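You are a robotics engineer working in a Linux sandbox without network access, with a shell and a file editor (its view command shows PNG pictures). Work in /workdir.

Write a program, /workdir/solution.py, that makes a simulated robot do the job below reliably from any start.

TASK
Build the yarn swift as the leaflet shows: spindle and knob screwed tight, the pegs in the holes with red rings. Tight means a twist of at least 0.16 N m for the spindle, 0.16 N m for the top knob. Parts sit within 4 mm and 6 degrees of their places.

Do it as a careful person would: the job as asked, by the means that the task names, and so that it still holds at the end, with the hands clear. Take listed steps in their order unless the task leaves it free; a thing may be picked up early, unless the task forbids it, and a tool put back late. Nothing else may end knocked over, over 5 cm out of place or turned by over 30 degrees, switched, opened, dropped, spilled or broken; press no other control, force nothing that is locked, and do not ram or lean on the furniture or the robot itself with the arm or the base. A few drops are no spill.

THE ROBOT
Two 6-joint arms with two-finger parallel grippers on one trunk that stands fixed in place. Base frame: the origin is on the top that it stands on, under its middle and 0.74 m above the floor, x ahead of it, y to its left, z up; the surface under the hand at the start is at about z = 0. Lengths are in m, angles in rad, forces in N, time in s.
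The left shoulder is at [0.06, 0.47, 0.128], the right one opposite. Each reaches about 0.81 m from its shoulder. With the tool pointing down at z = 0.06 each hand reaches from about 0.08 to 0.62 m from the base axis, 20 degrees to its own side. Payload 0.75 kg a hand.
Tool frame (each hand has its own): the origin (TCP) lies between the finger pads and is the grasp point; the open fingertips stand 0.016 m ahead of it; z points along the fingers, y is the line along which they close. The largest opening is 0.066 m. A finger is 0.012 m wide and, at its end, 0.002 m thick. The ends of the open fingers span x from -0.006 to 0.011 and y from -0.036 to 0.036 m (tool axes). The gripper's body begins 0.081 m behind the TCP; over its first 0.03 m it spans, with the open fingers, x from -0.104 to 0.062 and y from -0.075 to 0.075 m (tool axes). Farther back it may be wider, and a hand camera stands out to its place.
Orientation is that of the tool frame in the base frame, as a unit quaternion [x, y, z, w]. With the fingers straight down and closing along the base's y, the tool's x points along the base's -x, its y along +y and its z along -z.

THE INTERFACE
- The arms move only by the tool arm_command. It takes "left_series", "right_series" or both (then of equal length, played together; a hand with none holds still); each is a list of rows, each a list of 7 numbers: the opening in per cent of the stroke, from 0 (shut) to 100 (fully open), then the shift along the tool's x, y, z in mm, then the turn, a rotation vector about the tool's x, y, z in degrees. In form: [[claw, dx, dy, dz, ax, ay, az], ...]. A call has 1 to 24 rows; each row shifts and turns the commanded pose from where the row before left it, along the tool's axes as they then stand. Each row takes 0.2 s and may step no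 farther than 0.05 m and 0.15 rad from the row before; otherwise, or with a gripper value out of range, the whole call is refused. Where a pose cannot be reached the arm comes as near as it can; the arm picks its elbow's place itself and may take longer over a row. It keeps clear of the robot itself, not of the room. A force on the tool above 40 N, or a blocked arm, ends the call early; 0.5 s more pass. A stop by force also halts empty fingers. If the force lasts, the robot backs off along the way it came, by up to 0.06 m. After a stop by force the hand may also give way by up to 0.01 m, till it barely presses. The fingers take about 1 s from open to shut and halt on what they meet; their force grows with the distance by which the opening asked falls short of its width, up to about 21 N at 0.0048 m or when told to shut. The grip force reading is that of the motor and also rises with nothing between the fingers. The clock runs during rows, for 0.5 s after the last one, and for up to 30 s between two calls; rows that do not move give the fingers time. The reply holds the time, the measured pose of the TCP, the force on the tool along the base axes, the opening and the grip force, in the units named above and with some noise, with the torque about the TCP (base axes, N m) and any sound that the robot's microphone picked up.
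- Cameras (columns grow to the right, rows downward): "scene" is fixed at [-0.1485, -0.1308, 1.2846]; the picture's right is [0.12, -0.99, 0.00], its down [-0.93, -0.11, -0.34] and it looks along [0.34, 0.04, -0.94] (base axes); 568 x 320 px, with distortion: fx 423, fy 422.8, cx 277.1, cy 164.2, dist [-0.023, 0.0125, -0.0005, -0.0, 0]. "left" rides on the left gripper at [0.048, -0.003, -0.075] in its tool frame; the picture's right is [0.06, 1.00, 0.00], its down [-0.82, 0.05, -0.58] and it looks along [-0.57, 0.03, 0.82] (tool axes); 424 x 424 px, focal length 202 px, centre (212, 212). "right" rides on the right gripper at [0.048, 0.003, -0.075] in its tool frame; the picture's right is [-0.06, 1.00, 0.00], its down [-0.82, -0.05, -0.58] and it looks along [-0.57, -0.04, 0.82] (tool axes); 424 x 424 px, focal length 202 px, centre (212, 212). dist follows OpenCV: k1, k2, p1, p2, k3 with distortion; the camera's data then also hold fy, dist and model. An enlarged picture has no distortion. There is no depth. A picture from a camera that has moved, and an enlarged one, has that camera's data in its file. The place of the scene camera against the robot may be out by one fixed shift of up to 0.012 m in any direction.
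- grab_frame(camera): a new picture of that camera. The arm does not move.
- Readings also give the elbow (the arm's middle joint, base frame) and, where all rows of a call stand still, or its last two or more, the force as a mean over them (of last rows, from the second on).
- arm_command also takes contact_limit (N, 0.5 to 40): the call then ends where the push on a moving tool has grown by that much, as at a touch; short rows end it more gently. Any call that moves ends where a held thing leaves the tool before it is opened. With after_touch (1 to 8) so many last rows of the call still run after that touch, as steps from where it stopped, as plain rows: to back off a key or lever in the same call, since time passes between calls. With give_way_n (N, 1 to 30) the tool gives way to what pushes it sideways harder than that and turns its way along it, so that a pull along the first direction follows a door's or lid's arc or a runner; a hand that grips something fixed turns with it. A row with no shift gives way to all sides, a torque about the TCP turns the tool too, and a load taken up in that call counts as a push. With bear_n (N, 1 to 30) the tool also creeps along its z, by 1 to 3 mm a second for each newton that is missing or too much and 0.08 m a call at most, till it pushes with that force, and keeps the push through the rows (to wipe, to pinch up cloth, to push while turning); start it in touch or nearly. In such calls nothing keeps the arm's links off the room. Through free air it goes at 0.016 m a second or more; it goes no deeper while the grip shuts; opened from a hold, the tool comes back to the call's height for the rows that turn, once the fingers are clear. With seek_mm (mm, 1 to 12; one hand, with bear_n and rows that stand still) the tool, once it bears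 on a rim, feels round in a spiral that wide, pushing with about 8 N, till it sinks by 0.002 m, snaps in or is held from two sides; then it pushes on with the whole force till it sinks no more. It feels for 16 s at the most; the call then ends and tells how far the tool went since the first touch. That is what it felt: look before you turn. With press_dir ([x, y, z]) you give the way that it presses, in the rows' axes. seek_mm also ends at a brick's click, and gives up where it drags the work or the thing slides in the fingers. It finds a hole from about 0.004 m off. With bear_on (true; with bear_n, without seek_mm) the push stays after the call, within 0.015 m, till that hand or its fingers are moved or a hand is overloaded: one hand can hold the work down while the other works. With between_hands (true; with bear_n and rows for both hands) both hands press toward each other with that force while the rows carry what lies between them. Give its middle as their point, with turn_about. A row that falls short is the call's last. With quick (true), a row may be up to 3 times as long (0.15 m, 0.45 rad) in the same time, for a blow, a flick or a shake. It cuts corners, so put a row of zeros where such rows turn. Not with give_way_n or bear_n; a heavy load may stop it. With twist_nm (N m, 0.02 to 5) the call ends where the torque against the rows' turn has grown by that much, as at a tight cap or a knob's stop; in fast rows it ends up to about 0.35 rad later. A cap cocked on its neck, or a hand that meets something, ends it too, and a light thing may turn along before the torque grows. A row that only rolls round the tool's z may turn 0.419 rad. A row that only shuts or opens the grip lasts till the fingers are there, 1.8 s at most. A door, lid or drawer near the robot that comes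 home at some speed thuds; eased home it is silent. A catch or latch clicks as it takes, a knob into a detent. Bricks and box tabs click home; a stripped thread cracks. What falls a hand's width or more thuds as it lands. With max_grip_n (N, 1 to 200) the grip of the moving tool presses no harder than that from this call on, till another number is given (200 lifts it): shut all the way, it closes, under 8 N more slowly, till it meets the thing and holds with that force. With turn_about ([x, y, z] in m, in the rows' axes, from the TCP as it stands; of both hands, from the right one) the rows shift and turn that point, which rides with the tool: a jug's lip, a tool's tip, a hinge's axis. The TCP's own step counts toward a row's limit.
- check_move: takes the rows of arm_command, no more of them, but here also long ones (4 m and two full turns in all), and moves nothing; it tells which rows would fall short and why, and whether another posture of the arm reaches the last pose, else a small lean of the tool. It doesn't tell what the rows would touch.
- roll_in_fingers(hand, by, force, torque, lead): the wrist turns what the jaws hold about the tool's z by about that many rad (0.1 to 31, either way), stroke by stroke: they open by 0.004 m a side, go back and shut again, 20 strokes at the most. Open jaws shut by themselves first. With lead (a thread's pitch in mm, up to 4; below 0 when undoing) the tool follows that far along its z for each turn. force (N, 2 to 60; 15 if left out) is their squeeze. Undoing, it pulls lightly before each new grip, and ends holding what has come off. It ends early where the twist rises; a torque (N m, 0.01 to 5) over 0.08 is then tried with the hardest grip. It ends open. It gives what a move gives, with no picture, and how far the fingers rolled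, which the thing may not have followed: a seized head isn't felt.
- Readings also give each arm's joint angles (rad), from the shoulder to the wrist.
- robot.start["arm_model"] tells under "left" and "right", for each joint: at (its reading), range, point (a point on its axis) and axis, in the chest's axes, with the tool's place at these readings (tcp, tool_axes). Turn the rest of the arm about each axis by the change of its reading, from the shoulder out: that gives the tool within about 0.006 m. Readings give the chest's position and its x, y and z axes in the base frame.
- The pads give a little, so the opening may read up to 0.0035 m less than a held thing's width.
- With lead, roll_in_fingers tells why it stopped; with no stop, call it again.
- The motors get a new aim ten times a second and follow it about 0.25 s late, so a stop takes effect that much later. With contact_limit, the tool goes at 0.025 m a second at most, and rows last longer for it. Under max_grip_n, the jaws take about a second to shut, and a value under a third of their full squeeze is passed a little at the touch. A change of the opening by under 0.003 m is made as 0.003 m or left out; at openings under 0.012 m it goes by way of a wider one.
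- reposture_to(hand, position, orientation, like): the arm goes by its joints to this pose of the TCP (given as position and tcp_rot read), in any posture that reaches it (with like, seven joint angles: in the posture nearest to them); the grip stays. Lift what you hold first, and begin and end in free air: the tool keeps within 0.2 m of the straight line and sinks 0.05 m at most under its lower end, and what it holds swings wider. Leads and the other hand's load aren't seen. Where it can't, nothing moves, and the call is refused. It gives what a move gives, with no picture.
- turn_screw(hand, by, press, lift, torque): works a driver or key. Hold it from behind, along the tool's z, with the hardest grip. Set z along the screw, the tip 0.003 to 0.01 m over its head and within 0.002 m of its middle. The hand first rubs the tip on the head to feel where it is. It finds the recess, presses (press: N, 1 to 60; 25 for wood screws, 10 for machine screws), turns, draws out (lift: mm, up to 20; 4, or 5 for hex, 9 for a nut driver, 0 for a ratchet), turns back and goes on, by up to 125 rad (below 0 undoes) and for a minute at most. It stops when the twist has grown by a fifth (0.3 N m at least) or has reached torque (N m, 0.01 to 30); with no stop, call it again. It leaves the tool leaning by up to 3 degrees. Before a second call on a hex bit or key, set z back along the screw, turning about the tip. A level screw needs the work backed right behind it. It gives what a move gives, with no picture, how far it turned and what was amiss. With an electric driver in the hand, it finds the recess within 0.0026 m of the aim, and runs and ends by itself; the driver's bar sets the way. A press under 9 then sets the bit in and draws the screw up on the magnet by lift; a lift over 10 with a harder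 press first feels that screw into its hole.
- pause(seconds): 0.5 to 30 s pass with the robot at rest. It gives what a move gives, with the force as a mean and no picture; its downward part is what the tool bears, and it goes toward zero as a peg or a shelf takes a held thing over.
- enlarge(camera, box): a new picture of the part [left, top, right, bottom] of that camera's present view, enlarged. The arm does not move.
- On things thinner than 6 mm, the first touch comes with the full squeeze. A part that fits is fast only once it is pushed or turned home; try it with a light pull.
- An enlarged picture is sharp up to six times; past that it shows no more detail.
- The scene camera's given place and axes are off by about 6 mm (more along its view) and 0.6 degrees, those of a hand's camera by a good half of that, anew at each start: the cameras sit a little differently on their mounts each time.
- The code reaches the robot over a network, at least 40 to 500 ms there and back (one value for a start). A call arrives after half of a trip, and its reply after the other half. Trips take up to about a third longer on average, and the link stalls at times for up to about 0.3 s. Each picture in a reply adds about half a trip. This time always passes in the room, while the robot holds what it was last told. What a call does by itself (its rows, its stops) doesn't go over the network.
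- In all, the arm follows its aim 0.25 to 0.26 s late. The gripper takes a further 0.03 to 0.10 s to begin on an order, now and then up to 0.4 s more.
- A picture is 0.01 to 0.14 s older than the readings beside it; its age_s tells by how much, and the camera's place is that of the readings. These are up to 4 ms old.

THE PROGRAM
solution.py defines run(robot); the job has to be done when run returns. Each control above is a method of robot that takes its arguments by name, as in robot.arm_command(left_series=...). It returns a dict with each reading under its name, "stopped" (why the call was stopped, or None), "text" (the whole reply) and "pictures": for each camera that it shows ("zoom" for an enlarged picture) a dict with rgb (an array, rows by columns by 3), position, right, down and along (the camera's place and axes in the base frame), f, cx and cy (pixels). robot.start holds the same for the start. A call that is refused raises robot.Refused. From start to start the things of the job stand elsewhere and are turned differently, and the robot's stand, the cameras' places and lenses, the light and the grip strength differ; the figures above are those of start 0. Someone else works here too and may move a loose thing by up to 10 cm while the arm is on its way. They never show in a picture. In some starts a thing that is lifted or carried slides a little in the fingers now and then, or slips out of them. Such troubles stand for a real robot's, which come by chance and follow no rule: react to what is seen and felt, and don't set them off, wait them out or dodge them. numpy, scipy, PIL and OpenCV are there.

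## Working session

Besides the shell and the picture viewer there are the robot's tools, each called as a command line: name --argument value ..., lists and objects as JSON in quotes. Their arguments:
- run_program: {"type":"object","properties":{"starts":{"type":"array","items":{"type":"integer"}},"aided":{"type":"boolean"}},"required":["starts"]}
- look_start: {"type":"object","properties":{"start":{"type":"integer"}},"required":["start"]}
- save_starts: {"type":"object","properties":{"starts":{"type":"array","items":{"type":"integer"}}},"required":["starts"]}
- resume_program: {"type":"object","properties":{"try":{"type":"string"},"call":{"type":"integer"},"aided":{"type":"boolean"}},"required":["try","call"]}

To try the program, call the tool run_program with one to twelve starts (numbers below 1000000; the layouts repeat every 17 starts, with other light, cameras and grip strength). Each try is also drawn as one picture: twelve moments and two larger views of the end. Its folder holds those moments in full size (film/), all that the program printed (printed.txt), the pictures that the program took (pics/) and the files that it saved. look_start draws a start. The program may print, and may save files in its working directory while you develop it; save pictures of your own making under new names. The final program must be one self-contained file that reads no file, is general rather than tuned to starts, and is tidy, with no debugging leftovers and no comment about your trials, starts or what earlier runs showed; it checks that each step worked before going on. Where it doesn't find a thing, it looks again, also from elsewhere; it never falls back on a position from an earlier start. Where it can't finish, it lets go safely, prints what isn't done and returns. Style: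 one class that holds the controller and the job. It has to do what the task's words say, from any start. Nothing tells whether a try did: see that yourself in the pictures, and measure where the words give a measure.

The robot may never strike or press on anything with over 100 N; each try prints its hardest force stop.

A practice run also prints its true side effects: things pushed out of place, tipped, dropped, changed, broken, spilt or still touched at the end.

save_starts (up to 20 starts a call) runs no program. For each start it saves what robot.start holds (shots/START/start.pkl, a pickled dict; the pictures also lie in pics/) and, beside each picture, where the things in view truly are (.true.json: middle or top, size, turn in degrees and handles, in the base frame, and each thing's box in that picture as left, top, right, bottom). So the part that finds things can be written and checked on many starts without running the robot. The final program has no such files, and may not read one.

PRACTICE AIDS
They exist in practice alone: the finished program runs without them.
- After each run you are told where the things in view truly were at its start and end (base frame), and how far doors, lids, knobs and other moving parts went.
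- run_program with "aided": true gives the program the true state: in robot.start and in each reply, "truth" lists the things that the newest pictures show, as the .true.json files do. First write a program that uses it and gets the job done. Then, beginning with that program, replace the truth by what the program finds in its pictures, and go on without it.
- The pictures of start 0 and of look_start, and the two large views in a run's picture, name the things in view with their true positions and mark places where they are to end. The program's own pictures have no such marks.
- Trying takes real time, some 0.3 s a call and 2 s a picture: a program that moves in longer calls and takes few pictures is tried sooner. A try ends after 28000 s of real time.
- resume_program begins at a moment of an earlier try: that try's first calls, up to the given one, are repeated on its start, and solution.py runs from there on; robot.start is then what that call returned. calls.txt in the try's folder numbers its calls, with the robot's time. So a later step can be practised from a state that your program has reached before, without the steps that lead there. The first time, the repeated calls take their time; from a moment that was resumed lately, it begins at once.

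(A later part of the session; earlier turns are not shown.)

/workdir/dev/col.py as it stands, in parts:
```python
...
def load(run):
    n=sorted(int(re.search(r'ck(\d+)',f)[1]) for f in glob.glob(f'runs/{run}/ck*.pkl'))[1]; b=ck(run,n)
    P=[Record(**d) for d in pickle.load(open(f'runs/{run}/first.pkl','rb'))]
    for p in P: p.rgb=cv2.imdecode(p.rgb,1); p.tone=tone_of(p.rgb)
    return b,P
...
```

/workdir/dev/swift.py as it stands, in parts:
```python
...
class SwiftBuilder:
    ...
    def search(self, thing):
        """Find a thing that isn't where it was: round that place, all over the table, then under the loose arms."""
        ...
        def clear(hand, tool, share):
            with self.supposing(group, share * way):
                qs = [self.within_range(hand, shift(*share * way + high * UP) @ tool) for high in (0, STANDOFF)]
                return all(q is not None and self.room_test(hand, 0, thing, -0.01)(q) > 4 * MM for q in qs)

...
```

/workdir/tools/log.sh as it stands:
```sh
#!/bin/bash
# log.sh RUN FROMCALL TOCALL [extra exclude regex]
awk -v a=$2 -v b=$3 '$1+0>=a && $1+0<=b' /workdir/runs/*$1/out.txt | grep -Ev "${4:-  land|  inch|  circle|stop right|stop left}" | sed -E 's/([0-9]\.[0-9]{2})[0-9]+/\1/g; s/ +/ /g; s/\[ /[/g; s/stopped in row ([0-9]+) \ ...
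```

```bash
cd /workdir && tools/log.sh 038_start131 195 470 "land" | cut -c1-170 | head -220
```

```text
195 385 stroke None -0.71 0.1 [180.49 -57.13 65.65] [1.2, 2.7, 5.7] 28.79
196 388 stroke None 1.11 0.07 [178.67 -56.05 65.38] [-0.7, 2.6, 4.4] 28.79
197 392 stroke None 2.6 0.12 [179.68 -56.81 65.36] [-1.1, -2.2, 0.0] 28.79
197 392 first stroke 0.70
200 396 ===== tightening the spindle real 685 cpu 35
205 403 swift 0.65 [-0.34 -2.56 -0.06 0. ]
205 403 drag foot right [24.85 2.75 0. ]
213 418 dragged [15.49 3.96 0. ] [-4.2, -3.3, 2.2]
214 420 dragged [22.75 3.92 0. ] [-6.2, -4.9, 5.2]
221 432 swift 0.11 [-4.29 1.22 0.15 0. ]
221 432 swift 0.69 [-22.31 -1.46 0.62 0. ]
225 439 swift 0.69 [-0.22 0.14 -0.58 0. ]
225 439 drag foot right [24.85 2.75 0. ]
233 455 dragged [15.8 4.06 -0. ] [-5.6, -5.9, 5.7]
234 456 dragged [23.64 3.33 0. ] [-5.4, -3.3, 4.3]
241 469 swift 0.13 [-5.1 1.91 -0.68 0. ]
241 469 swift 0.67 [-23.32 -0.78 0.59 0. ]
245 476 swift 0.71 [0.14 -0. -0.1 0. ]
245 476 drag foot right [24.85 2.75 0. ]
254 492 dragged [13.68 3.38 0. ] [-5.9, -5.5, 7.5]
255 494 dragged [23.73 3.43 0. ] [-5.4, -4.5, 5.7]
262 506 swift 0.12 [-3.85 1.08 -1.71 0. ]
262 506 swift 0.68 [-23.6 -0.92 0.21 0. ]
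266 514 swift 0.7 [-0.05 0.24 0.04 0. ]
266 514 drag foot right [24.85 2.75 0. ]
275 530 dragged [12.7 4.09 0. ] [-6.8, -6.6, 7.6]
276 532 dragged [24.13 4.32 0. ] [-7.0, -3.0, 5.5]
283 544 swift 0.12 [-4.62 0.34 -0.31 0. ]
283 544 swift 0.7 [-23.9 -1.83 -0.04 0. ]
287 552 swift 0.72 [0. 0.17 -0.01 0. ]
290 558 last look spindle 0.57 [0.21 0.06 1.13 -0.3 0.06 -0.18]
293 566 reached [0.95 -0.39 -1.06]
294 567 gap spindle 28.5
295 573 stroke None -0.71 0.07 [182.21 -59.79 64.5 ] [-0.8, -2.5, 9.2] 28.5
296 576 stroke None 1.11 0.04 [180.53 -58.95 64.06] [0.0, 2.8, 3.3] 28.5
297 579 stroke None 2.61 0.08 [181.73 -60.23 64.06] [-0.5, -2.3, -1.8] 28.29
297 579 height 6.50
301 585 regrip 0.63 [-0. -0.43 -0.92]
302 588 reached [1.18 -0.66 -1.02]
303 589 gap spindle 28.0
304 595 stroke None -0.82 0.06 [182.9 -62.49 62.25] [-0.8, -2.6, 5.6] 28.0
305 599 stroke None 0.99 0.08 [180.61 -62.05 61.83] [-0.2, 2.0, 3.5] 28.0
306 602 stroke None 2.61 0.07 [181.93 -61.3 61.34] [-0.5, -3.0, 0.7] 28.0
306 602 height 5.46
310 608 regrip 0.64 [0.07 -0.04 -0.02]
312 612 reached [1.5 0.32 -0.17]
313 613 gap spindle 28.0
314 620 stroke None -0.83 0.09 [183.38 -64.29 60.53] [0.0, -2.3, 4.4] 28.0
315 623 stroke None 0.99 0.06 [181.29 -64.04 60.32] [-0.4, 2.1, 0.2] 28.0
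316 626 stroke None 2.6 0.04 [182.13 -61.98 59.92] [-0.4, -1.5, 1.6] 28.0
316 626 height 4.43
320 632 regrip 0.65 [0.11 -0.16 0.33]
324 641 reached [-0.8 0.68 -0.95]
325 642 gap spindle 28.0
326 644 home [-1.73 7.66 0. ] [-1.99 7.07 4.34] [-1.6, -10.8, 5.0]
328 651 stroke None -0.83 0.1 [184.02 -64.35 60.82] [0.4, 0.7, 4.2] 28.0
329 654 stroke None 0.99 0.08 [185.26 -64.97 60.29] [-0.1, 1.1, 4.9] 28.0
330 658 stroke None 2.61 0.14 [184.34 -67.23 60.13] [-1.1, -3.2, -1.9] 28.0
330 658 height 3.39
334 663 regrip 0.59 [-0.34 0.53 -0.05]
337 670 reached [0.03 0.53 -0.15]
338 671 gap spindle 28.0
339 672 home [-2.97 8.55 0. ] [-3.17 8.37 5.55] [-1.5, -11.0, 5.0]
341 678 stroke None -0.84 0.14 [185.7 -66.55 59.28] [0.4, -0.1, 7.4] 28.0
342 682 stroke None 0.97 0.08 [185.8 -66.63 58.64] [0.7, 0.0, 2.2] 28.0
343 685 stroke None 2.63 0.06 [185.95 -68.04 58.49] [-0.4, -1.5, -0.8] 28.0
343 685 height 2.35
347 691 regrip 0.58 [-0.15 0.16 0.22]
349 695 reached [0.55 1.46 -0.36]
350 696 gap spindle 28.0
351 698 home [-4.43 11.97 0. ] [-4.69 10.43 7.03] [-0.5, -10.8, 5.7]
353 704 stroke None -0.85 0.08 [187.43 -69.51 57.8 ] [0.1, -0.8, 7.6] 28.0
354 708 stroke None 0.97 0.05 [187.19 -69.64 57.17] [0.7, 2.3, 0.2] 28.0
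355 711 stroke None 2.62 0.06 [187.14 -69.35 56.79] [-1.6, -2.2, 1.6] 28.0
355 711 height 1.31
359 717 regrip 0.57 [-0.26 -0.38 0.27]
361 721 reached [-0.37 1.58 -0.53]
362 722 gap spindle 28.0
363 724 home [-5.36 13.38 0. ] [-5.53 8.92 7.99] [-0.1, -9.6, 4.5]
365 729 stop right TQ12 asked; the commanded pose is now the measured one
365 729 stroke TQ12 -1.38 -0.25 [187.84 -67.92 56.76] [-0.7, -1.3, -0.5] 28.0
366 730 inch -0.15 [-1.5, -3.7, 11.1] [188.18 -68.13 56.36] -79.12
367 731 inch 0.14 [-1.9, -4.9, 12.3] [188.12 -68.15 56.1 ] -78.17
368 732 inch 0.15 [-3.1, -4.0, 15.6] [187.85 -68.15 55.15] -76.55
369 733 inch 0.19 [-1.3, -3.1, 16.0] [188.06 -68.04 54.54] -74.77
370 734 inch 0.21 [-1.4, -2.7, 15.4] [187.9 -67.96 53.69] -72.12
371 735 inch 0.13 [-0.9, -2.1, 15.5] [187.83 -68.05 52.16] -69.99
371 735 height 1.03
375 740 regrip 0.43 [-2.22 -0.15 0.39]
379 749 reached [1.34 -0.46 -0.42]
380 750 gap spindle 28.79
381 752 home [-4.92 9.83 0. ] [-4.18 5.64 12.41] [-0.4, -9.9, 2.7]
383 754 stop right TQ3 asked; the commanded pose is now the measured one
383 754 stroke TQ3 -2.36 -0.17 [188.65 -62.14 51.97] [-0.1, -1.6, -2.4] 28.0
384 755 inch -0.18 [-2.7, -7.2, 15.0] [188.96 -61.94 51.55] -135.80
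385 756 inch 0.04 [-0.5, -3.5, 13.3] [189.19 -62.04 50.61] -135.01
386 757 inch 0.17 [-0.6, -2.0, 15.1] [189.42 -62.06 50.05] -133.40
387 758 inch 0.23 [-2.3, -1.9, 16.0] [189.74 -61.87 49.94] -131.23
388 759 inch 0.19 [1.2, -2.0, 17.4] [190.15 -61.67 50.01] -129.24
389 760 inch 0.21 [0.2, -1.4, 18.8] [190.37 -61.48 49.99] -127.24
390 761 inch 0.12 [-0.5, -2.3, 18.9] [190.78 -61.49 50.07] -125.51
391 762 inch 0.06 [0.6, -3.0, 21.9] [191.78 -61.5 50.15] -122.78
392 762 inch 0.01 [0.3, -2.2, 20.5] [192.28 -61.51 50.25] -120.95
393 763 inch 0.07 [0.3, -1.7, 21.3] [192.98 -61.8 50.22] -119.57
394 764 inch 0.1 [2.1, -0.3, 21.5] [193.49 -61.71 50.21] -117.19
395 765 inch 0.13 [1.0, -0.2, 22.7] [193.97 -61.8 50.22] -115.72
396 766 inch 0.13 [0.1, 0.7, 22.1] [194.37 -61.91 50.11] -113.81
397 767 inch 0.17 [1.2, -1.6, 23.0] [194.98 -62.02 50.29] -111.25
398 768 inch 0.14 [1.4, -1.8, 22.2] [195.47 -62.22 50.3 ] -109.55
399 769 inch 0.2 [2.4, -0.3, 20.1] [195.87 -62.62 50.38] -107.92
400 770 inch 0.19 [2.2, -0.9, 21.5] [196.36 -62.93 50.38] -105.86
401 770 inch 0.2 [0.0, -3.8, 20.9] [196.76 -63.13 50.57] -104.30
402 771 inch 0.18 [1.5, -0.6, 25.1] [197.36 -63.62 50.44] -102.14
403 772 inch 0.27 [1.8, 0.2, 19.6] [197.65 -63.91 50.45] -100.53
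404 773 inch 0.06 [0.2, -3.1, 23.2] [198.13 -64.41 50.55] -98.00
405 774 inch 0.08 [0.0, -1.8, 23.9] [198.52 -64.92 50.55] -96.05
406 775 inch 0.04 [0.8, 0.3, 20.3] [199.1 -65.31 50.47] -94.33
407 776 inch 0.12 [1.7, -2.1, 21.6] [199.48 -65.7 50.38] -92.62
408 778 stop right stopped in row 5 (right hand): the held thing left the tool; the commanded pose is now the measured one
408 778 TROUBLE the spindle slipped out of the right hand
410 781 ===== tightening the spindle real 1185 cpu 53
415 788 swift 0.66 [-3.56 8.24 -0.29 -0. ]
418 795 last look spindle 0.56 [0.38 -0.1 -0.32 -0.75 -0.58 0.03]
421 802 reached [0.01 0.46 0.18]
422 804 gap spindle 28.0
423 805 stop right TQ2 asked; the commanded pose is now the measured one
423 805 stroke TQ2 -2.71 -0.17 [183.83 -59.69 57.52] [-1.0, -2.3, -2.5] 28.0
424 806 inch -0.16 [-1.8, -3.6, 15.6] [184.08 -59.2 55.76] -155.94
425 806 inch 0.07 [-0.9, -2.2, 12.5] [184.21 -59.01 55.23] -154.80
426 807 inch 0.17 [-1.3, -2.2, 12.4] [184.62 -58.71 54.92] -152.94
427 808 inch 0.07 [0.7, -0.3, 16.0] [184.96 -58.31 53.19] -150.57
428 809 inch 0.12 [0.7, -1.7, 14.0] [185.18 -58.23 52.66] -148.79
429 810 inch 0.0 [0.0, -1.5, 18.6] [185.93 -57.73 49.92] -146.74
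429 810 height 0.69
433 816 regrip 0.51 [-4.66 -3.45 1.4 ]
434 819 reached [0.35 0.41 -0.66]
435 820 gap spindle 28.29
436 821 stop right TQ2 asked; the commanded pose is now the measured one
436 821 stroke TQ2 -2.6 -0.18 [182.55 -61.21 52.78] [-0.6, -0.9, -0.5] 28.29
437 822 inch -0.09 [-1.7, -4.7, 14.0] [182.77 -61.12 52.55] -149.26
438 823 inch 0.11 [0.1, -2.6, 15.0] [182.69 -60.94 52.32] -148.38
439 824 inch 0.21 [0.5, -1.7, 13.2] [182.73 -60.73 51.38] -146.70
440 825 inch 0.11 [-0.1, -1.1, 15.1] [183.07 -60.55 50.63] -143.93
441 826 inch 0.19 [-0.8, -2.9, 13.8] [183.17 -60.25 50.15] -142.32
442 827 inch 0.22 [-0.4, -3.9, 21.9] [183.49 -60.06 50.21] -140.73
443 828 inch 0.18 [1.2, -0.2, 18.5] [183.9 -60.17 49.99] -138.39
444 828 inch 0.15 [0.4, -1.5, 22.3] [184.22 -59.98 50.07] -136.61
445 829 inch 0.18 [0.1, -0.5, 21.2] [184.63 -59.69 50.15] -134.70
446 830 inch 0.0 [0.5, 0.4, 23.7] [185.34 -59.3 50.15] -132.34
447 831 inch 0.07 [1.0, 1.9, 19.9] [185.84 -59.3 50.24] -130.45
448 832 inch 0.05 [1.3, -0.5, 24.1] [186.44 -59.4 50.32] -128.33
449 833 inch 0.17 [0.9, -0.3, 19.2] [186.84 -59.4 50.32] -126.62
450 834 inch 0.18 [1.1, -0.2, 22.5] [187.24 -59.1 50.32] -125.01
451 835 inch 0.2 [1.8, -0.6, 22.8] [187.65 -59.11 50.41] -122.91
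452 836 inch 0.27 [1.3, 1.3, 20.6] [188.54 -59.01 50.51] -121.43
453 836 inch 0.24 [2.2, -0.8, 22.1] [188.73 -59.2 50.41] -119.10
456 840 ===== putting on the washer real 1244 cpu 57
461 848 swift 0.71 [-3.56 -2.41 0.23 0. ]
467 863 detect washer 0.75 [379.5 301.2 6.3 -0.2 0.7]
467 863 way washer left left 1.5
470 869 last look washer 0.73 [-0.11 0.09 -0.18 -0.11 -0.31 -0.03]
```

```bash
cd /workdir && grep "=====\|TROUBLE\|EXC\|drag" runs/038_start129/out.txt | cut -c1-170 | head -120
```

```text
0 0 ===== finding the parts real 0 cpu 0
62 125 ===== putting on the spindle real 275 cpu 28
67 168 drag foot right [25.   -0.14  0.  ]
76 186   dragged [11.58  2.71 -0.  ] [-7.8, -5.8, 8.2]
77 188   dragged [20.91  2.16 -0.  ] [-9.4, -4.7, 9.2]
88 210 drag foot right [25.   -0.14  0.  ]
97 232   dragged [14.73  1.02  0.  ] [-6.7, -4.9, 5.7]
98 234   dragged [23.01  1.18  0.  ] [-6.7, -5.1, 7.6]
109 256 drag foot right [25.   -0.14  0.  ]
118 278   dragged [16.25  0.22  0.  ] [-6.8, -5.2, 5.9]
119 279   dragged [24.53 -0.04  0.  ] [-4.2, -3.3, 2.6]
130 302 drag foot right [25.   -0.14  0.  ]
140 326   dragged [15.31  1.6  -0.  ] [-5.7, -3.9, 5.3]
141 328   dragged [23.6   1.13 -0.  ] [-7.6, -3.8, 6.1]
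157 367 drag foot right [25.   -0.14  0.  ]
166 393   dragged [14.65  1.01  0.  ] [-6.2, -3.6, 5.9]
167 395   dragged [25.89  0.14 -0.  ] [-6.5, -4.2, 6.6]
169 399 TROUBLE the place of the spindle was out of reach
169 399 ===== putting on the spindle real 663 cpu 41
178 417 drag foot right [25.   -0.14  0.  ]
187 439   dragged [15.02  1.71  0.  ] [-4.7, -3.3, 1.8]
188 440   dragged [23.43  0.85  0.  ] [-6.3, -4.5, 5.7]
199 463 drag foot right [25.   -0.14  0.  ]
207 480   dragged [19.45 -0.3  -0.  ] [-4.2, -4.7, 2.5]
208 482   dragged [24.25 -0.39 -0.  ] [-4.5, -4.0, 2.2]
219 505 drag foot right [25.   -0.14  0.  ]
228 524   dragged [17.04 -0.2   0.  ] [-5.8, -3.5, 3.5]
229 526   dragged [24.19  0.32  0.  ] [-3.0, -4.1, 2.9]
240 550 drag foot right [25.   -0.14  0.  ]
249 568   dragged [15.13  1.5   0.  ] [-6.5, -5.6, 4.5]
250 570   dragged [22.33  1.76  0.  ] [-7.3, -4.2, 6.0]
266 610 drag foot right [25.   -0.14  0.  ]
275 636   dragged [12.98  2.39  0.  ] [-6.2, -5.1, 5.8]
276 638   dragged [23.39  2.63 -0.  ] [-7.1, -1.9, 1.7]
278 642 TROUBLE the place of the spindle was out of reach
278 642 ===== putting on the spindle real 973 cpu 54
287 662 drag foot right [25.   -0.14  0.  ]
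296 683   dragged [14.92  1.71  0.  ] [-5.0, -4.5, 5.6]
297 685   dragged [23.71  1.44  0.  ] [-5.8, -3.3, 4.9]
308 705 drag foot right [25.   -0.14  0.  ]
316 723   dragged [18.97  0.9   0.  ] [-3.9, -5.3, 3.6]
317 725   dragged [24.78 -0.38  0.  ] [-3.6, -2.4, 2.6]
328 745 drag foot right [25.   -0.14  0.  ]
337 764   dragged [14.23  2.71  0.  ] [-5.1, -3.2, 3.1]
338 766   dragged [22.55  2.14 -0.  ] [-7.2, -2.5, 5.9]
349 786 drag foot right [25.   -0.14  0.  ]
357 804   dragged [16.96 -0.2   0.  ] [-4.1, -3.2, 1.5]
358 806   dragged [24.38  0.2   0.  ] [-6.6, -3.9, 4.1]
446 1014 ===== tightening the spindle real 1339 cpu 84
451 1025 drag foot right [25.   -0.14  0.  ]
459 1045   dragged [17.47 -1.18  0.  ] [-4.1, -2.7, 0.6]
460 1046   dragged [24.1  -0.57  0.  ] [-5.2, -3.7, 5.5]
471 1069 drag foot right [25.   -0.14  0.  ]
481 1095   dragged [13.52  1.31  0.  ] [-4.7, -2.5, 2.2]
482 1097   dragged [25.25  0.72  0.  ] [-6.3, -3.3, 4.7]
493 1120 drag foot right [25.   -0.14  0.  ]
502 1144   dragged [19.17  0.01  0.  ] [-4.4, -4.5, 3.0]
503 1146   dragged [26.31  0.12  0.  ] [-3.1, -2.8, 0.2]
514 1169 drag foot right [25.   -0.14  0.  ]
524 1195   dragged [13.75  1.22 -0.  ] [-5.8, -5.4, 6.4]
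525 1196   dragged [23.66  0.65  0.  ] [-6.6, -3.5, 5.9]
646 1472 ===== putting on the washer real 1813 cpu 102
686 1553 ===== putting on the pale arm real 1883 cpu 107
740 1708 ===== putting on the dark arm real 2101 cpu 159
795 1860 ===== putting on the knob real 2282 cpu 172
864 2013 ===== tightening the knob real 2510 cpu 185
981 2305 ===== setting a peg in the pale arm real 2959 cpu 192
1046 2496 ===== setting a peg in the pale arm real 3217 cpu 206
1115 2693 ===== setting a peg in the dark arm real 3505 cpu 224
1176 2873 ===== setting a peg in the dark arm real 3749 cpu 237
1219 2976 ===== the last look real 3918 cpu 247
1262 3110 ===== done real 4053 cpu 255
```

```bash
cd /workdir && ls runs/038_start131 | head -40; ls runs | tail -30; cat runs/038_start131/printed.txt | tail -5; cat dev/harness.py
```

```text
calls.txt
ck0.pkl
ck1026.pkl
ck1074.pkl
ck200.pkl
ck410.pkl
ck456.pkl
ck492.pkl
ck546.pkl
ck600.pkl
ck62.pkl
ck654.pkl
ck768.pkl
ck883.pkl
ck936.pkl
ck976.pkl
film
film.png
first.pkl
out.txt
p
pics
printed.txt
replies.txt
solution.py
swift_used.py
034_start91
034_start94
035_start0
036_start102
036_start106
036_start107
036_start109
036_start110
036_start111
036_start112
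036_start113
036_start115
036_start116
036_start117
036_start118
037_start109
037_start110
037_start116
038_start119
038_start120
038_start121
038_start122
038_start124
038_start125
038_start126
038_start127
038_start129
038_start131
038_start133
038_start134
While tightening the spindle: the spindle slipped out of the right hand
from truth import *
import pickle,time,traceback,shutil,json
class Wrap:
    """counts calls, logs the replies without pictures"""
    def __init__(s,robot,start,n): s.r=robot; s.start=start; s.Refused=robot.Refused; s.n=n; s.f=open('replies.txt','w',1)
    def __getattr__(s,name):
        def f(**k):
            r=getattr(s.r,name)(**k); s.n+=1
            x=[l for l in r['text'].split('\n') if not l.startswith(('left_','right_','chest','t:')) and 'allow' not in l]
            h=[q for q in SIDES if q+'_series' in k]
            print(s.n,name,r.get('t'),*[(q,r[q+'_position'],r[q+'_force'],r[q+'_ft_torque'],r[q+'_finger_gap']) for q in h],x,file=s.f)
            if 'truth' in r and r['pictures']: s.truth=r['truth']
            return r
        return f
def run(robot):
    cfg=json.load(open('/workdir/dev/cfg.json')); cfg.update(cfg.get(str(start_no()),{})); shutil.copy('/workdir/dev/swift.py','swift_used.py')
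    out=open('out.txt','w',1); np.set_printoptions(precision=2,suppress=True,linewidth=200)
    if robot.start['t']>0:
        cks=[pickle.load(open(f,'rb')) for f in sorted(glob.glob(f'/workdir/runs/*_start{start_no()}/ck*.pkl'))]
        ck=min(cks[::-1],key=lambda c:abs(c['t']-robot.start['t']))
        w=Wrap(robot,pickle.load(open('/workdir/shots/0/start.pkl','rb')),ck['n']); b=SwiftBuilder(w); restore(b,ck['s']); b.bare=np.pad(b.bare,((0,180-len(b.bare)),(0,0))); b.state=robot.start
        for f in sorted(glob.glob(f'/workdir/runs/*_start{start_no()}/first.pkl'))[-1:]:
            b.first_survey=[Record(**d) for d in pickle.load(open(f,'rb'))]
            for p in b.first_survey: p.rgb=cv2.imdecode(p.rgb,1); p.tone=np.log(cv2.GaussianBlur(p.rgb.astype(np.float32),(0,0),0.7)+25)
        print('resumed',ck['n'],ck['t'],robot.start['t'],file=out)
    else: w=Wrap(robot,robot.start,0); b=SwiftBuilder(w)
    troubles=[0]
    def note(*x):
        print('%d %.0f'%(w.n,b.state['t']),*x,file=out); troubles[0]+=x[0]=='TROUBLE'
        if x[0]=='TROUBLE' and not isinstance(x[1],Trouble): print('%d EXC'%w.n,''.join(traceback.format_exception(x[1]))[-900:].replace('\n','\n%d '%w.n),file=out)
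    b.note=note
    os.makedirs('p',exist_ok=True); photo=b.photograph
    def photograph(*a,**k):
        p=photo(*a,**k)
        if b.swift:
            d={k:v for k,v in vars(p).items() if k!='tone'}; d['rgb']=cv2.imencode('.png',p.rgb,[cv2.IMWRITE_PNG_COMPRESSION,1])[1]
            d['things']=[(t.name,t.pose) for t in b.things]; pickle.dump(d,open(f'p/{w.n}.pkl','wb'))
        return p
    b.photograph=photograph
    regrip=b.regrip
    def regrip2(hand,grip):
        t=b.held[hand]; p=b.photograph(hand,carry(t.pose,t.shape.middle),0.04); T=p.tool@t.in_tool
        q,s=max((fit([p],t.shape,T,(5*MM,1*MM,3*MM,.05,.05,1e-4),r,frame=p.tool) for r in (3*MM,7*MM)),key=lambda x:x[1])
        b.note('   end',round(s,2),carry(invert(p.tool)@T,t.shape.middle)/MM,carry(invert(p.tool)@q,t.shape.middle)/MM,round(tilt_of(q)/DEG,1))
        regrip(hand,grip)
    if cfg.get('ends'): b.regrip=regrip2
    if cfg.get('drop'):
        rng=np.random.default_rng(start_no()+cfg.get('seed',0)); dropped=[]; play=b.play; travel=b.travel; armed=[0]
        def travel2(hand,goal):
            t=b.held[hand]; armed[0]=t and t.name in cfg['drop'] and not any(t is u for u in dropped) and sum(u.name=='peg' for u in dropped)<2 and rng.uniform()<0.7
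            try: travel(hand,goal)
            finally: armed[0]=0
        def play2(hand,poses,**o):
            if not armed[0] or len(poses)<3: return play(hand,poses,**o)
            armed[0]=0; t=b.held[hand]; dropped.append(t); play(hand,poses[:rng.integers(1,len(poses)+1)])
            b.note('DROP',t.name,describe(t.shape,t.pose)); troubles[0]-=1; b.set_gap(hand,t.grip.width+0.012); b.set_gap(hand,0)
        b.travel=travel2; b.play=play2
    steps=b.steps_left; count=[0]; t0=time.time(); c0=time.process_time()
    def steps_left():
        if b.first_survey and not os.path.exists('first.pkl'): pickle.dump([{**vars(p),'tone':0,'rgb':cv2.imencode('.png',p.rgb)[1]} for p in b.first_survey],open('first.pkl','wb'))
        s=steps(); pickle.dump(dict(n=w.n,t=b.state['t'],s=snapshot(b),state={k:v for k,v in b.state.items() if k!='pictures'}),open(f'ck{w.n}.pkl','wb'))
        b.note('=====',s[0][0] if s else 'done','real %.0f cpu %.0f'%(time.time()-t0,time.process_time()-c0)); count[0]+=1
        if count[0]>cfg.get('steps',99) or troubles[0]>cfg.get('troubles',99) or time.time()-t0>cfg.get('real',1e9) or s and cfg.get('until') and cfg['until'] in s[0][0]: raise KeyboardInterrupt
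        return s
    b.steps_left=steps_left
    try:
        if cfg.get('script'): exec(open(cfg['script']).read(),{**globals(),'b':b,'w':w,'robot':robot})
        elif cfg.get('recover'):
            if b.build(): b.let_go()
        else:
            while (s:=b.steps_left()): s[0][1](*s[0][2])
    except KeyboardInterrupt: pass
    except Exception as e:
        b.note('EXC',traceback.format_exc()[-900:]); print(w.n,repr(e))
```

```bash
cd /workdir && tools/log.sh 038_start129 62 135 "land" | cut -c1-170 | head -60; grep -n "" runs/038_start129/replies.txt | sed -n 72,80p | cut -c1-400
```

```text
62 125 calibration 29 5142 4264 [[-10.8 -1.5 0.6 52.5 -40.3 44.3 -1.5 1. -7. 4.3 -8.4 -4.5]
62 125 detect foot 0.68 [166.6 -53.3 18.5 -0.3 1.2]
62 125 detect pale arm 0.62 [343.7 -39.3 21.1 89.6 1.8]
62 125 detect dark arm 0.64 [407.6 -40. 20.2 89.7 0.8]
62 125 detect rack 0.7 [260.1 166.8 13.2 97. 2.1]
62 125 detect peg 0.56 [266.8 117.6 61.2 95.4 0.6]
62 125 detect peg 0.57 [254.7 216.6 60.9 97.1 0.3]
62 125 detect rack 0.69 [233.6 -282.1 12.9 85.7 1.8]
62 125 detect peg 0.63 [229.2 -331.9 61.8 89.8 0.3]
62 125 detect peg 0.64 [236.8 -232. 61.1 81.5 0.4]
62 125 detect spindle 0.47 [197.7 237.7 15.2 -43.1 90.1]
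62 125 detect knob 0.51 [90.9 -262.7 12.4 -28.2 114.9]
62 125 detect washer 0.67 [375.1 209.7 5.4 -0.1 1.6]
62 125 ===== putting on the spindle real 275 cpu 28
67 168 swift 0.73 [0.54 0.74 -1.82 -0.01]
67 168 drag foot right [25. -0.14 0. ]
76 186 dragged [11.58 2.71 -0. ] [-7.8, -5.8, 8.2]
77 188 dragged [20.91 2.16 -0. ] [-9.4, -4.7, 9.2]
84 202 swift 0.13 [-8. 4.61 -0.87 0. ]
84 202 swift 0.63 [-19.91 -2.18 0.15 0. ]
88 210 swift 0.65 [-0.37 -0.07 -0.46 -0. ]
88 210 drag foot right [25. -0.14 0. ]
97 232 dragged [14.73 1.02 0. ] [-6.7, -4.9, 5.7]
98 234 dragged [23.01 1.18 0. ] [-6.7, -5.1, 7.6]
105 248 swift 0.12 [-7.39 3.19 0.61 -0. ]
105 248 swift 0.63 [-21.95 -1.32 0.49 0. ]
109 256 swift 0.68 [-0.45 -0.06 -0.38 0. ]
109 256 drag foot right [25. -0.14 0. ]
118 278 dragged [16.25 0.22 0. ] [-6.8, -5.2, 5.9]
119 279 dragged [24.53 -0.04 0. ] [-4.2, -3.3, 2.6]
126 294 swift 0.09 [-7.79 4.85 -0.76 0. ]
126 294 swift 0.57 [-22.72 -0.16 0.48 -0. ]
130 302 swift 0.68 [-0.7 0.01 -0.63 -0. ]
130 302 drag foot right [25. -0.14 0. ]
72:72 arm_command 180.3 ('right', [0.2099, -0.0654, 0.0512], [-1.0, 0.2, 2.2], [-0.03, 0.02, 0.0], 0.0) []
73:73 arm_command 181.5 ('right', [0.2101, -0.065, 0.0496], [0.0, 0.6, 1.2], [-0.02, -0.01, -0.03], 0.0) []
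74:74 arm_command 182.7 ('right', [0.2101, -0.065, 0.0491], [0.0, -0.6, 6.8], [-0.14, 0.06, 0.02], 0.0) []
75:75 arm_command 183.9 ('right', [0.2101, -0.065, 0.0491], [-1.9, -1.4, 11.5], [-0.18, 0.1, -0.04], 0.0) []
76:76 arm_command 186.4 ('right', [0.2214, -0.0624, 0.049], [-7.8, -5.8, 8.2], [0.02, 0.08, 0.01], 0.0) []
77:77 arm_command 188.2 ('right', [0.2305, -0.063, 0.049], [-9.4, -4.7, 9.2], [-0.05, 0.17, -0.12], 0.0) []
78:78 arm_command 189.4 ('right', [0.233, -0.0637, 0.0489], [-0.6, -1.4, -0.3], [-0.02, 0.0, 0.01], 0.0) []
79:79 arm_command 192.4 ('right', [0.2325, -0.0647, 0.1049], [0.2, 0.0, -2.6], [0.03, -0.05, 0.01], 0.0) []
80:80 arm_command 194.6 ('right', [0.2324, -0.0644, 0.1058], [-0.7, 0.7, -2.2], [0.06, -0.02, 0.0], 0.0655) []
```

```bash
cd /workdir && for f in runs/*/out.txt; do n=$(grep -c "drag foot" $f); if [ $n -gt 0 ]; then echo "$f $n"; grep -A8 "drag foot" $f | grep -v land | grep "drag\|swift" | head -8 | cut -c1-120; fi; done | head -150
```

```text
runs/034_start63/out.txt 4
67 130 drag foot right [24.88  2.44  0.  ]
75 147   dragged [15.38  2.17  0.  ] [-5.6, -6.3, 5.1]
76 149   dragged [24.15  3.65  0.  ] [-6.8, -4.7, 6.0]
83 160 swift 0.11 [-5.3   4.22  0.21  0.  ]
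83 160 swift 0.72 [-23.06  -1.27   0.21   0.  ]
87 167 swift 0.73 [-0.25 -0.06 -0.38 -0.  ]
87 167 drag foot right [24.88  2.44  0.  ]
95 182   dragged [12.1   2.79  0.  ] [-7.7, -7.1, 8.8]
runs/036_start112/out.txt 9
67 129 drag foot right [24.96 -1.45  0.  ]
76 144   dragged [14.44  0.77 -0.  ] [-6.7, -4.6, 6.7]
77 145   dragged [24.24 -0.69 -0.  ] [-7.0, -3.4, 5.7]
84 156 swift 0.1 [-6.23  2.2   1.52 -0.  ]
84 156 swift 0.66 [-22.51  -0.5    0.09   0.  ]
88 162 swift 0.68 [ 0.2  -0.22 -0.   -0.  ]
88 162 drag foot right [24.96 -1.45  0.  ]
97 181   dragged [12.39  0.84 -0.  ] [-7.2, -3.1, 5.8]
runs/036_start116/out.txt 2
777 1708 drag foot right [-35.05 -48.7    0.  ]
784 1740   dragged [-35.43 -49.11  -0.  ] [1.4, 1.5, 0.6]
793 1752 swift 0.13 [  2.69  -0.67   3.37 -18.33]
793 1752 swift 0.53 [52.29 30.25 -0.18 -0.05]
799 1780 swift 0.57 [-0.18  0.13 -0.23  0.31]
807 1799 drag foot right [-30.86 -25.45   0.  ]
813 1827   dragged [-28.46 -25.53  -0.  ] [2.0, 1.9, 0.0]
822 1839 swift 0.13 [ 2.32 -0.42  3.22 11.06]
runs/038_start129/out.txt 18
67 168 drag foot right [25.   -0.14  0.  ]
76 186   dragged [11.58  2.71 -0.  ] [-7.8, -5.8, 8.2]
77 188   dragged [20.91  2.16 -0.  ] [-9.4, -4.7, 9.2]
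84 202 swift 0.13 [-8.    4.61 -0.87  0.  ]
84 202 swift 0.63 [-19.91  -2.18   0.15   0.  ]
88 210 swift 0.65 [-0.37 -0.07 -0.46 -0.  ]
88 210 drag foot right [25.   -0.14  0.  ]
97 232   dragged [14.73  1.02  0.  ] [-6.7, -4.9, 5.7]
runs/038_start131/out.txt 8
67 135 drag foot right [24.85  2.75  0.  ]
75 154   dragged [14.09  3.58  0.  ] [-5.9, -4.0, 5.7]
76 155   dragged [24.83  4.43  0.  ] [-6.5, -4.6, 5.6]
83 167 swift 0.08 [-7.37  5.34 -0.3   0.  ]
83 167 swift 0.76 [-24.35  -1.76   0.5    0.  ]
87 174 swift 0.8 [ 0.03  0.02 -0.2  -0.  ]
87 174 drag foot right [24.85  2.75  0.  ]
96 191   dragged [14.48  3.17  0.  ] [-6.8, -4.8, 7.4]
```

```bash
cd /workdir && cat > /tmp/inch.py <<'E'
import glob,re,sys
for f in sorted(glob.glob('runs/%s*/out.txt'%sys.argv[1])):
    seq=[];step=''
    def flush():
        if seq: print(f[5:17],step[:4],'z%.1f'%seq[0][2],' '.join('%d/%d/%.1f'%(t*100,p,z-seq[0][2]) for t,p,z in seq[:9]),'..%d'%len(seq) if len(seq)>9 else '')
        seq.clear()
    for l in open(f):
        m=re.search(r'inch (\S+) \[(.*?)\] \[(.*?)\]',l)
        if m: seq.append((float(m[1]),float(m[2].split(',')[2]),float(m[3].split()[2])))
        else:
            flush()
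            m=re.search('===== tightening the (\w+)',l)
            if m: step=m[1]
E
python3 /tmp/inch.py 038 | cut -c1-150; python3 /tmp/inch.py 036 | cut -c1-150
```

```text
038_start119 spin z56.6 -28/7/0.0 14/12/0.0 28/14/-0.1 18/15/-0.3 26/16/-0.3 34/18/-0.8 
038_start119 knob z103.4 -3/14/0.0 12/13/-0.2 15/16/-0.4 21/15/-0.5 17/13/-0.5 13/19/-1.0 -8/17/-1.9 -6/19/-2.6 -8/18/-3.4 ..10
038_start119 knob z100.1 -2/11/0.0 27/13/-0.0 23/12/-0.2 
038_start120 spin z57.9 -17/10/0.0 11/14/-0.2 17/14/-0.3 17/15/-0.3 22/17/-0.8 23/17/-1.0 
038_start120 knob z105.2 -3/16/0.0 18/14/0.0 21/14/-0.2 19/17/-0.2 22/17/-0.4 25/16/-0.4 26/19/-0.5 
038_start121 spin z58.7 -14/7/0.0 11/12/-0.1 16/15/-0.3 13/13/-0.4 22/17/-0.5 23/17/-0.5 21/18/-0.6 23/17/-0.7 30/19/-1.4 
038_start121 knob z105.1 -7/13/0.0 21/13/0.0 16/15/-0.1 24/15/-0.2 26/17/-0.2 
038_start122 spin z54.1 -24/9/0.0 16/14/-0.2 20/14/-0.4 16/14/-0.5 20/16/-1.0 18/18/-1.3 28/17/-1.4 24/18/-3.1 
038_start124 spin z58.6 -23/14/0.0 15/13/-0.2 17/14/-0.3 19/14/-0.4 17/16/-0.8 19/18/-1.3 25/18/-1.4 26/18/-2.1 
038_start124 knob z104.6 -23/16/0.0 10/16/-0.2 16/13/-0.2 10/15/-0.9 3/17/-1.6 -9/15/-2.2 -14/17/-3.6 -19/18/-5.0 
038_start124 knob z99.3 12/14/0.0 27/13/0.0 28/15/-0.1 
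038_start125 spin z58.0 -14/9/0.0 15/13/-0.1 21/14/-0.3 22/15/-0.4 22/17/-0.4 27/17/-0.5 28/19/-0.7 
038_start125 knob z103.6 -17/16/0.0 20/15/0.0 18/14/0.0 22/16/-0.3 19/17/-0.3 22/16/-0.8 25/18/-1.2 15/20/-1.9 -4/20/-3.3 ..10
038_start125 knob z98.3 -32/15/0.0 22/13/-0.1 28/15/-0.1 28/15/-0.1 
038_start126 spin z58.1 -13/9/0.0 23/14/-0.2 20/16/-0.2 23/14/-0.4 26/18/-0.5 
038_start126 knob z104.0 -2/15/0.0 21/15/-0.1 20/13/-0.2 23/16/-0.2 23/16/-0.3 
038_start127 spin z57.1 -18/13/0.0 16/13/-0.3 19/14/-0.8 19/14/-1.5 20/15/-2.7 10/16/-4.7 
038_start127 spin z53.6 -10/15/0.0 10/12/-0.3 16/14/-1.1 22/15/-1.9 28/17/-1.9 
038_start127 knob z105.0 -4/13/0.0 18/14/-0.2 21/14/-0.2 22/15/-0.3 22/18/-0.5 30/18/-0.6 27/18/-0.7 
038_start129 spin z55.9 -20/14/0.0 16/13/-0.0 13/14/-0.6 21/16/-0.7 16/16/-0.8 24/18/-0.8 18/18/-1.2 18/18/-2.7 10/19/-4.1 ..10
038_start129 spin z50.8 -18/14/0.0 18/11/-0.1 18/17/-0.8 22/15/-0.9 24/18/-1.1 
038_start129 knob z104.4 -12/17/0.0 17/13/-0.4 12/15/-0.7 10/15/-1.5 17/16/-1.8 19/17/-2.0 13/17/-2.4 8/21/-3.2 17/22/-3.6 ..10
038_start129 knob z100.4 17/16/0.0 24/15/-0.0 25/14/-0.1 
038_start131 spin z56.4 -15/11/0.0 14/12/-0.3 15/15/-1.2 19/16/-1.8 21/15/-2.7 13/15/-4.2 
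038_start131 spin z51.5 -18/15/0.0 4/13/-0.9 17/15/-1.5 23/16/-1.6 19/17/-1.5 21/18/-1.6 12/18/-1.5 6/21/-1.4 1/20/-1.3 ..24
038_start131 spin z55.8 -16/15/0.0 7/12/-0.5 17/12/-0.8 7/16/-2.6 12/14/-3.1 0/18/-5.8 
038_start131 spin z52.5 -9/14/0.0 11/15/-0.2 21/13/-1.2 11/15/-1.9 19/13/-2.4 22/21/-2.3 18/18/-2.6 15/22/-2.5 18/21/-2.4 ..17
038_start131 knob z100.8 -7/15/0.0 3/15/-1.3 9/13/-1.8 2/16/-3.0 
038_start131 knob z97.6 -3/18/0.0 20/15/0.1 28/15/0.0 25/15/-0.1 
038_start133 spin z56.0 -14/9/0.0 17/11/-0.1 20/15/-0.3 16/15/-0.3 24/17/-0.4 26/17/-0.5 
038_start133 knob z101.5 6/15/0.0 14/14/-0.0 18/15/-0.0 19/15/-0.2 17/16/-0.2 19/18/-0.2 23/18/-0.4 5/20/-1.5 9/20/-2.0 ..12
038_start133 knob z99.9 -28/12/0.0 21/14/-0.0 23/14/-0.1 26/15/-0.2 
038_start134 spin z57.2 -27/8/0.0 25/15/-0.2 30/12/-0.2 
036_start102 spin z56.7 -3/14/0.0 18/13/-0.5 27/14/-1.1 28/14/-1.4 
036_start102 knob z102.6 6/21/0.0 20/14/-0.0 24/13/-0.0 28/18/-0.4 
036_start106 spin z56.2 -16/9/0.0 17/15/-0.2 23/14/-0.5 27/14/-0.6 
036_start106 knob z100.4 8/15/0.0 20/13/0.0 24/15/0.0 26/19/-0.7 
036_start107 spin z59.1 -8/16/0.0 15/17/0.0 19/13/-0.1 21/16/-0.3 23/17/-0.3 28/17/-0.5 
036_start107 knob z101.9 -11/15/0.0 16/13/-0.3 13/14/-0.9 3/16/-1.3 0/14/-1.7 -13/19/-2.6 -14/18/-3.2 
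036_start107 knob z98.7 -15/17/0.0 20/12/0.0 22/14/0.0 25/16/0.0 23/17/0.0 
036_start109 spin z55.8 -20/21/0.0 19/11/0.0 25/15/-0.3 24/13/-0.3 
036_start109 knob z101.8 -11/24/0.0 6/9/-0.1 19/17/-0.2 17/17/-0.2 19/17/-0.3 23/18/-0.4 23/19/-0.5 
036_start110 spin z56.3 -28/11/0.0 18/11/-0.2 16/14/-0.3 24/16/-0.4 24/15/-0.6 
036_start110 knob z101.5 -22/12/0.0 27/13/0.0 20/13/-0.1 24/14/-0.1 28/17/-0.2 
036_start111 spin z57.3 -32/6/0.0 15/15/-0.1 16/15/-0.5 14/14/-0.7 10/17/-1.2 2/17/-1.7 -1/16/-2.6 -9/19/-3.6 -5/21/-4.9 
036_start111 spin z52.1 -14/12/0.0 18/12/-0.2 24/12/-0.4 22/17/-0.7 24/16/-0.8 25/17/-1.2 
036_start111 knob z100.8 3/14/0.0 15/18/-0.2 18/14/-0.2 21/17/-0.2 24/18/-0.3 28/17/-0.3 
036_start112 spin z56.5 -32/8/0.0 12/12/-0.2 8/12/-0.5 11/15/-1.0 -2/16/-2.1 -1/17/-2.6 -4/17/-3.6 -2/18/-5.0 
036_start112 spin z51.6 -24/8/0.0 14/12/-0.1 24/13/-0.9 24/15/-1.0 
036_start112 knob z101.2 -1/16/0.0 21/12/0.0 21/15/-0.1 20/15/-0.2 23/17/-0.2 26/17/-0.4 
036_start113 spin z57.1 -16/7/0.0 10/14/-0.1 12/14/-0.2 16/13/-0.3 18/16/-0.5 22/19/-0.7 24/18/-0.8 
036_start113 knob z102.9 -4/15/0.0 8/15/-0.1 14/14/-0.2 9/15/-0.8 9/17/-1.4 5/18/-2.3 -8/18/-2.8 -2/19/-3.0 -2/17/-3.5 
036_start113 knob z98.7 -16/15/0.0 24/14/-0.1 23/16/-0.1 
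036_start115 spin z57.3 -2/11/0.0 16/16/-0.2 18/15/-0.3 20/16/-0.4 26/13/-0.5 17/20/-1.2 25/17/-1.7 22/21/-2.1 
036_start115 knob z102.5 1/25/0.0 17/5/0.1 24/19/-0.2 26/16/-0.1 
036_start116 spin z56.4 -10/6/0.0 25/18/-0.2 28/13/-0.2 
036_start116 knob z98.8 -16/18/0.0 16/12/-0.0 15/15/-0.1 18/16/-0.3 20/16/-0.3 22/19/-0.4 22/19/-0.4 
036_start117 spin z57.7 -13/13/0.0 14/13/-0.2 17/17/-0.5 16/16/-0.5 18/13/-0.5 13/21/-1.7 21/16/-1.9 11/23/-2.9 22/18/-2.8 ..11
036_start117 knob z101.1 0/31/0.0 3/0/0.3 16/31/-0.1 13/1/0.2 9/27/-2.4 -4/9/-2.5 13/31/-2.9 14/9/-2.7 30/34/-3.0 ..10
036_start117 knob z98.4 -11/4/0.0 
036_start117 knob z98.2 -2/6/0.0 
036_start117 knob z98.2 -3/5/0.0 
036_start117 knob z98.2 -5/5/0.0 
036_start117 knob z98.3 -3/5/0.0 
036_start117 knob z98.4 -1/6/0.0 
036_start117 knob z98.6 1/6/0.0 
036_start117 knob z98.8 1/7/0.0 
036_start117 knob z98.8 -1/6/0.0 
036_start117 knob z99.3 -1/7/0.0 
036_start117 knob z99.2 -5/6/0.0 
036_start117 knob z99.5 -8/6/0.0 
036_start117 knob z99.5 -9/3/0.0 
036_start117 knob z99.5 0/4/0.0 
036_start117 knob z99.6 -10/2/0.0 
036_start117 knob z99.7 -6/3/0.0 
036_start117 knob z105.0 -3/16/0.0 17/14/0.0 25/15/0.0 28/18/-0.1 
036_start118 spin z57.0 -26/15/0.0 18/14/-0.3 28/14/-0.3 32/14/-0.5 
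036_start118 knob z104.5 -15/20/0.0 27/15/0.0 28/15/-0.0 /tmp/inch.py:12: SyntaxWarning: invalid escape sequence '\w'
  m=re.search('===== tightening the (\w+)',l)
/tmp/inch.py:12: SyntaxWarning: invalid escape sequence '\w'
  m=re.search('===== tightening the (\w+)',l)
```

```bash
cd /workdir && cat dev/truth.py | head -60; ls dev; python3 -c "
import json,glob
f=sorted(glob.glob('shots/0/pics/*.true.json')+glob.glob('shots/0/*.true.json'))[0]; d=json.load(open(f)); print(f); print(json.dumps(d)[:1500])"
```

```text
import json,glob,re,os,numpy as np
from swift import *
def truth(start):
    T={}
    for s in os.listdir('/workdir/shots'):
        if int(s)%17==start%17:
            for f in glob.glob(f'/workdir/shots/{s}/pics/*.true.json'):
                for t in json.load(open(f))['things']: T[(t['name'],tuple(np.round(t['centre'],2)))]=t
    return list(T.values())
NAMES={'swift foot':'foot','thick washer':'washer','pale arm':'pale arm','dark arm':'dark arm','yarn peg':'peg','spindle':'spindle','top knob':'knob','spindle rack':'rack','peg holder':'rack'}
def gauge(b): return shift(.06,0,0)@turn('z',np.mean([b.offset[h][0] for h in SIDES]))@shift(-.06,0,0)
def true_things(start,G=np.eye(4)):
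    out=[];furn=[]
    for t in truth(start):
        P=G@shift(*t['centre'])@turn('z',t['yaw']*DEG)
        if t['name'] in NAMES:
            n=NAMES[t['name']]; s=SHAPES[n]; out.append(Record(name=n,shape=s,pose=P@turn('y' if n=='spindle' else 'x',t['tilt']*DEG)@shift(*-s.middle),raw=t))
        elif t['name']=='leaflet' and t['centre'][1]<0.3: furn.append(block(P,(-.22,.22),(-.1,.1),(-.14,.14)))
    return out,furn or [block(np.eye(4),(.52,1),(-.6,.1),(0,.28))]
def start_no(): return int(re.search(r'start(\d+)$',os.getcwd()).group(1))
def snapshot(b):
    A=[b.foot,*b.racks,*b.parts.values(),*b.pegs]; ix=lambda t:None if t is None else [i for i,u in enumerate(A) if u is t][0]
    d={k:v for k,v in vars(b).items() if k not in('robot','foot','racks','parts','pegs','things','swift','held','note','state','first_survey') and not callable(v)}
    return d,[{k:(ix(v) if k=='rack' else v) for k,v in vars(t).items() if k!='shape'} for t in A],[ix(t) for t in b.things],[ix(t) for t in b.swift],{h:ix(t) for h,t in b.held.items()}
def restore(b,s):
    A=[b.foot,*b.racks,*b.parts.values(),*b.pegs]; vars(b).update(s[0])
    for t,v in zip(A,s[1]):
        vars(t).update(v); t.rack=None if v['rack'] is None else A[v['rack']]
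        if t.grip: t.grip=next((g for g in GRIPS[t.name] if np.abs(g.tool-t.grip.tool).sum()<0.01),t.grip)
    b.things=[A[i] for i in s[2]]; b.swift=[A[i] for i in s[3]]; b.held={h:None if i is None else A[i] for h,i in s[4].items()}
__pycache__
base.py
cal2.py
cfg.json
col.py
design.py
ds.py
fitmodel.py
harness.py
ortho.py
ref.pkl
s_body.py
s_noise.py
sfm.py
swift.py
t1.py
track.py
truth.py
views.py
shots/0/pics/000_left.true.json
{"time_s": 0.0, "things": [{"name": "swift foot", "centre": [0.237, -0.147, 0.017], "size": [0.15, 0.15, 0.034], "yaw": 88.0, "tilt": 0, "foot_top_z": [0.0, 0.034], "box": [1, 0, 148, 132]}, {"name": "thick washer", "centre": [0.53, 0.14, 0.004], "size": [0.032, 0.032, 0.008], "yaw": -84.0, "tilt": 0, "foot_top_z": [0.0, 0.008], "box": [260, 238, 276, 251]}, {"name": "pale arm", "centre": [0.417, -0.111, 0.021], "size": [0.4, 0.03, 0.018], "yaw": -86.0, "tilt": 0, "foot_top_z": [0.012, 0.03], "box": [13, 186, 257, 209]}, {"name": "dark arm", "centre": [0.481, -0.106, 0.021], "size": [0.4, 0.03, 0.018], "yaw": -86.0, "tilt": 0, "foot_top_z": [0.012, 0.03], "box": [133, 216, 254, 236]}, {"name": "yarn peg", "centre": [0.304, 0.094, 0.061], "size": [0.021, 0.021, 0.106], "yaw": 70.0, "tilt": 0, "foot_top_z": [0.008, 0.114], "box": [267, 130, 301, 168]}, {"name": "yarn peg", "centre": [0.27, 0.0, 0.061], "size": [0.021, 0.021, 0.106], "yaw": 70.0, "tilt": 0, "foot_top_z": [0.008, 0.114], "box": [189, 97, 212, 130]}, {"name": "yarn peg", "centre": [0.244, -0.303, 0.061], "size": [0.021, 0.021, 0.106], "yaw": 115.0, "tilt": 0, "foot_top_z": [0.008, 0.114]}, {"name": "yarn peg", "centre": [0.287, -0.394, 0.061], "size": [0.021, 0.021, 0.106], "yaw": 115.0, "tilt": 0, "foot_top_z": [0.008, 0.114]}, {"name": "spindle", "centre": [0.253, 0.215, 0.015],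 "size": [0.03, 0.03, 0.069], "yaw": -112.0, "tilt": 90, "foot_top_z": [0.0, 0.03], "box": [352, 81, 402, 117]}, {"name": "top knob", "c
```

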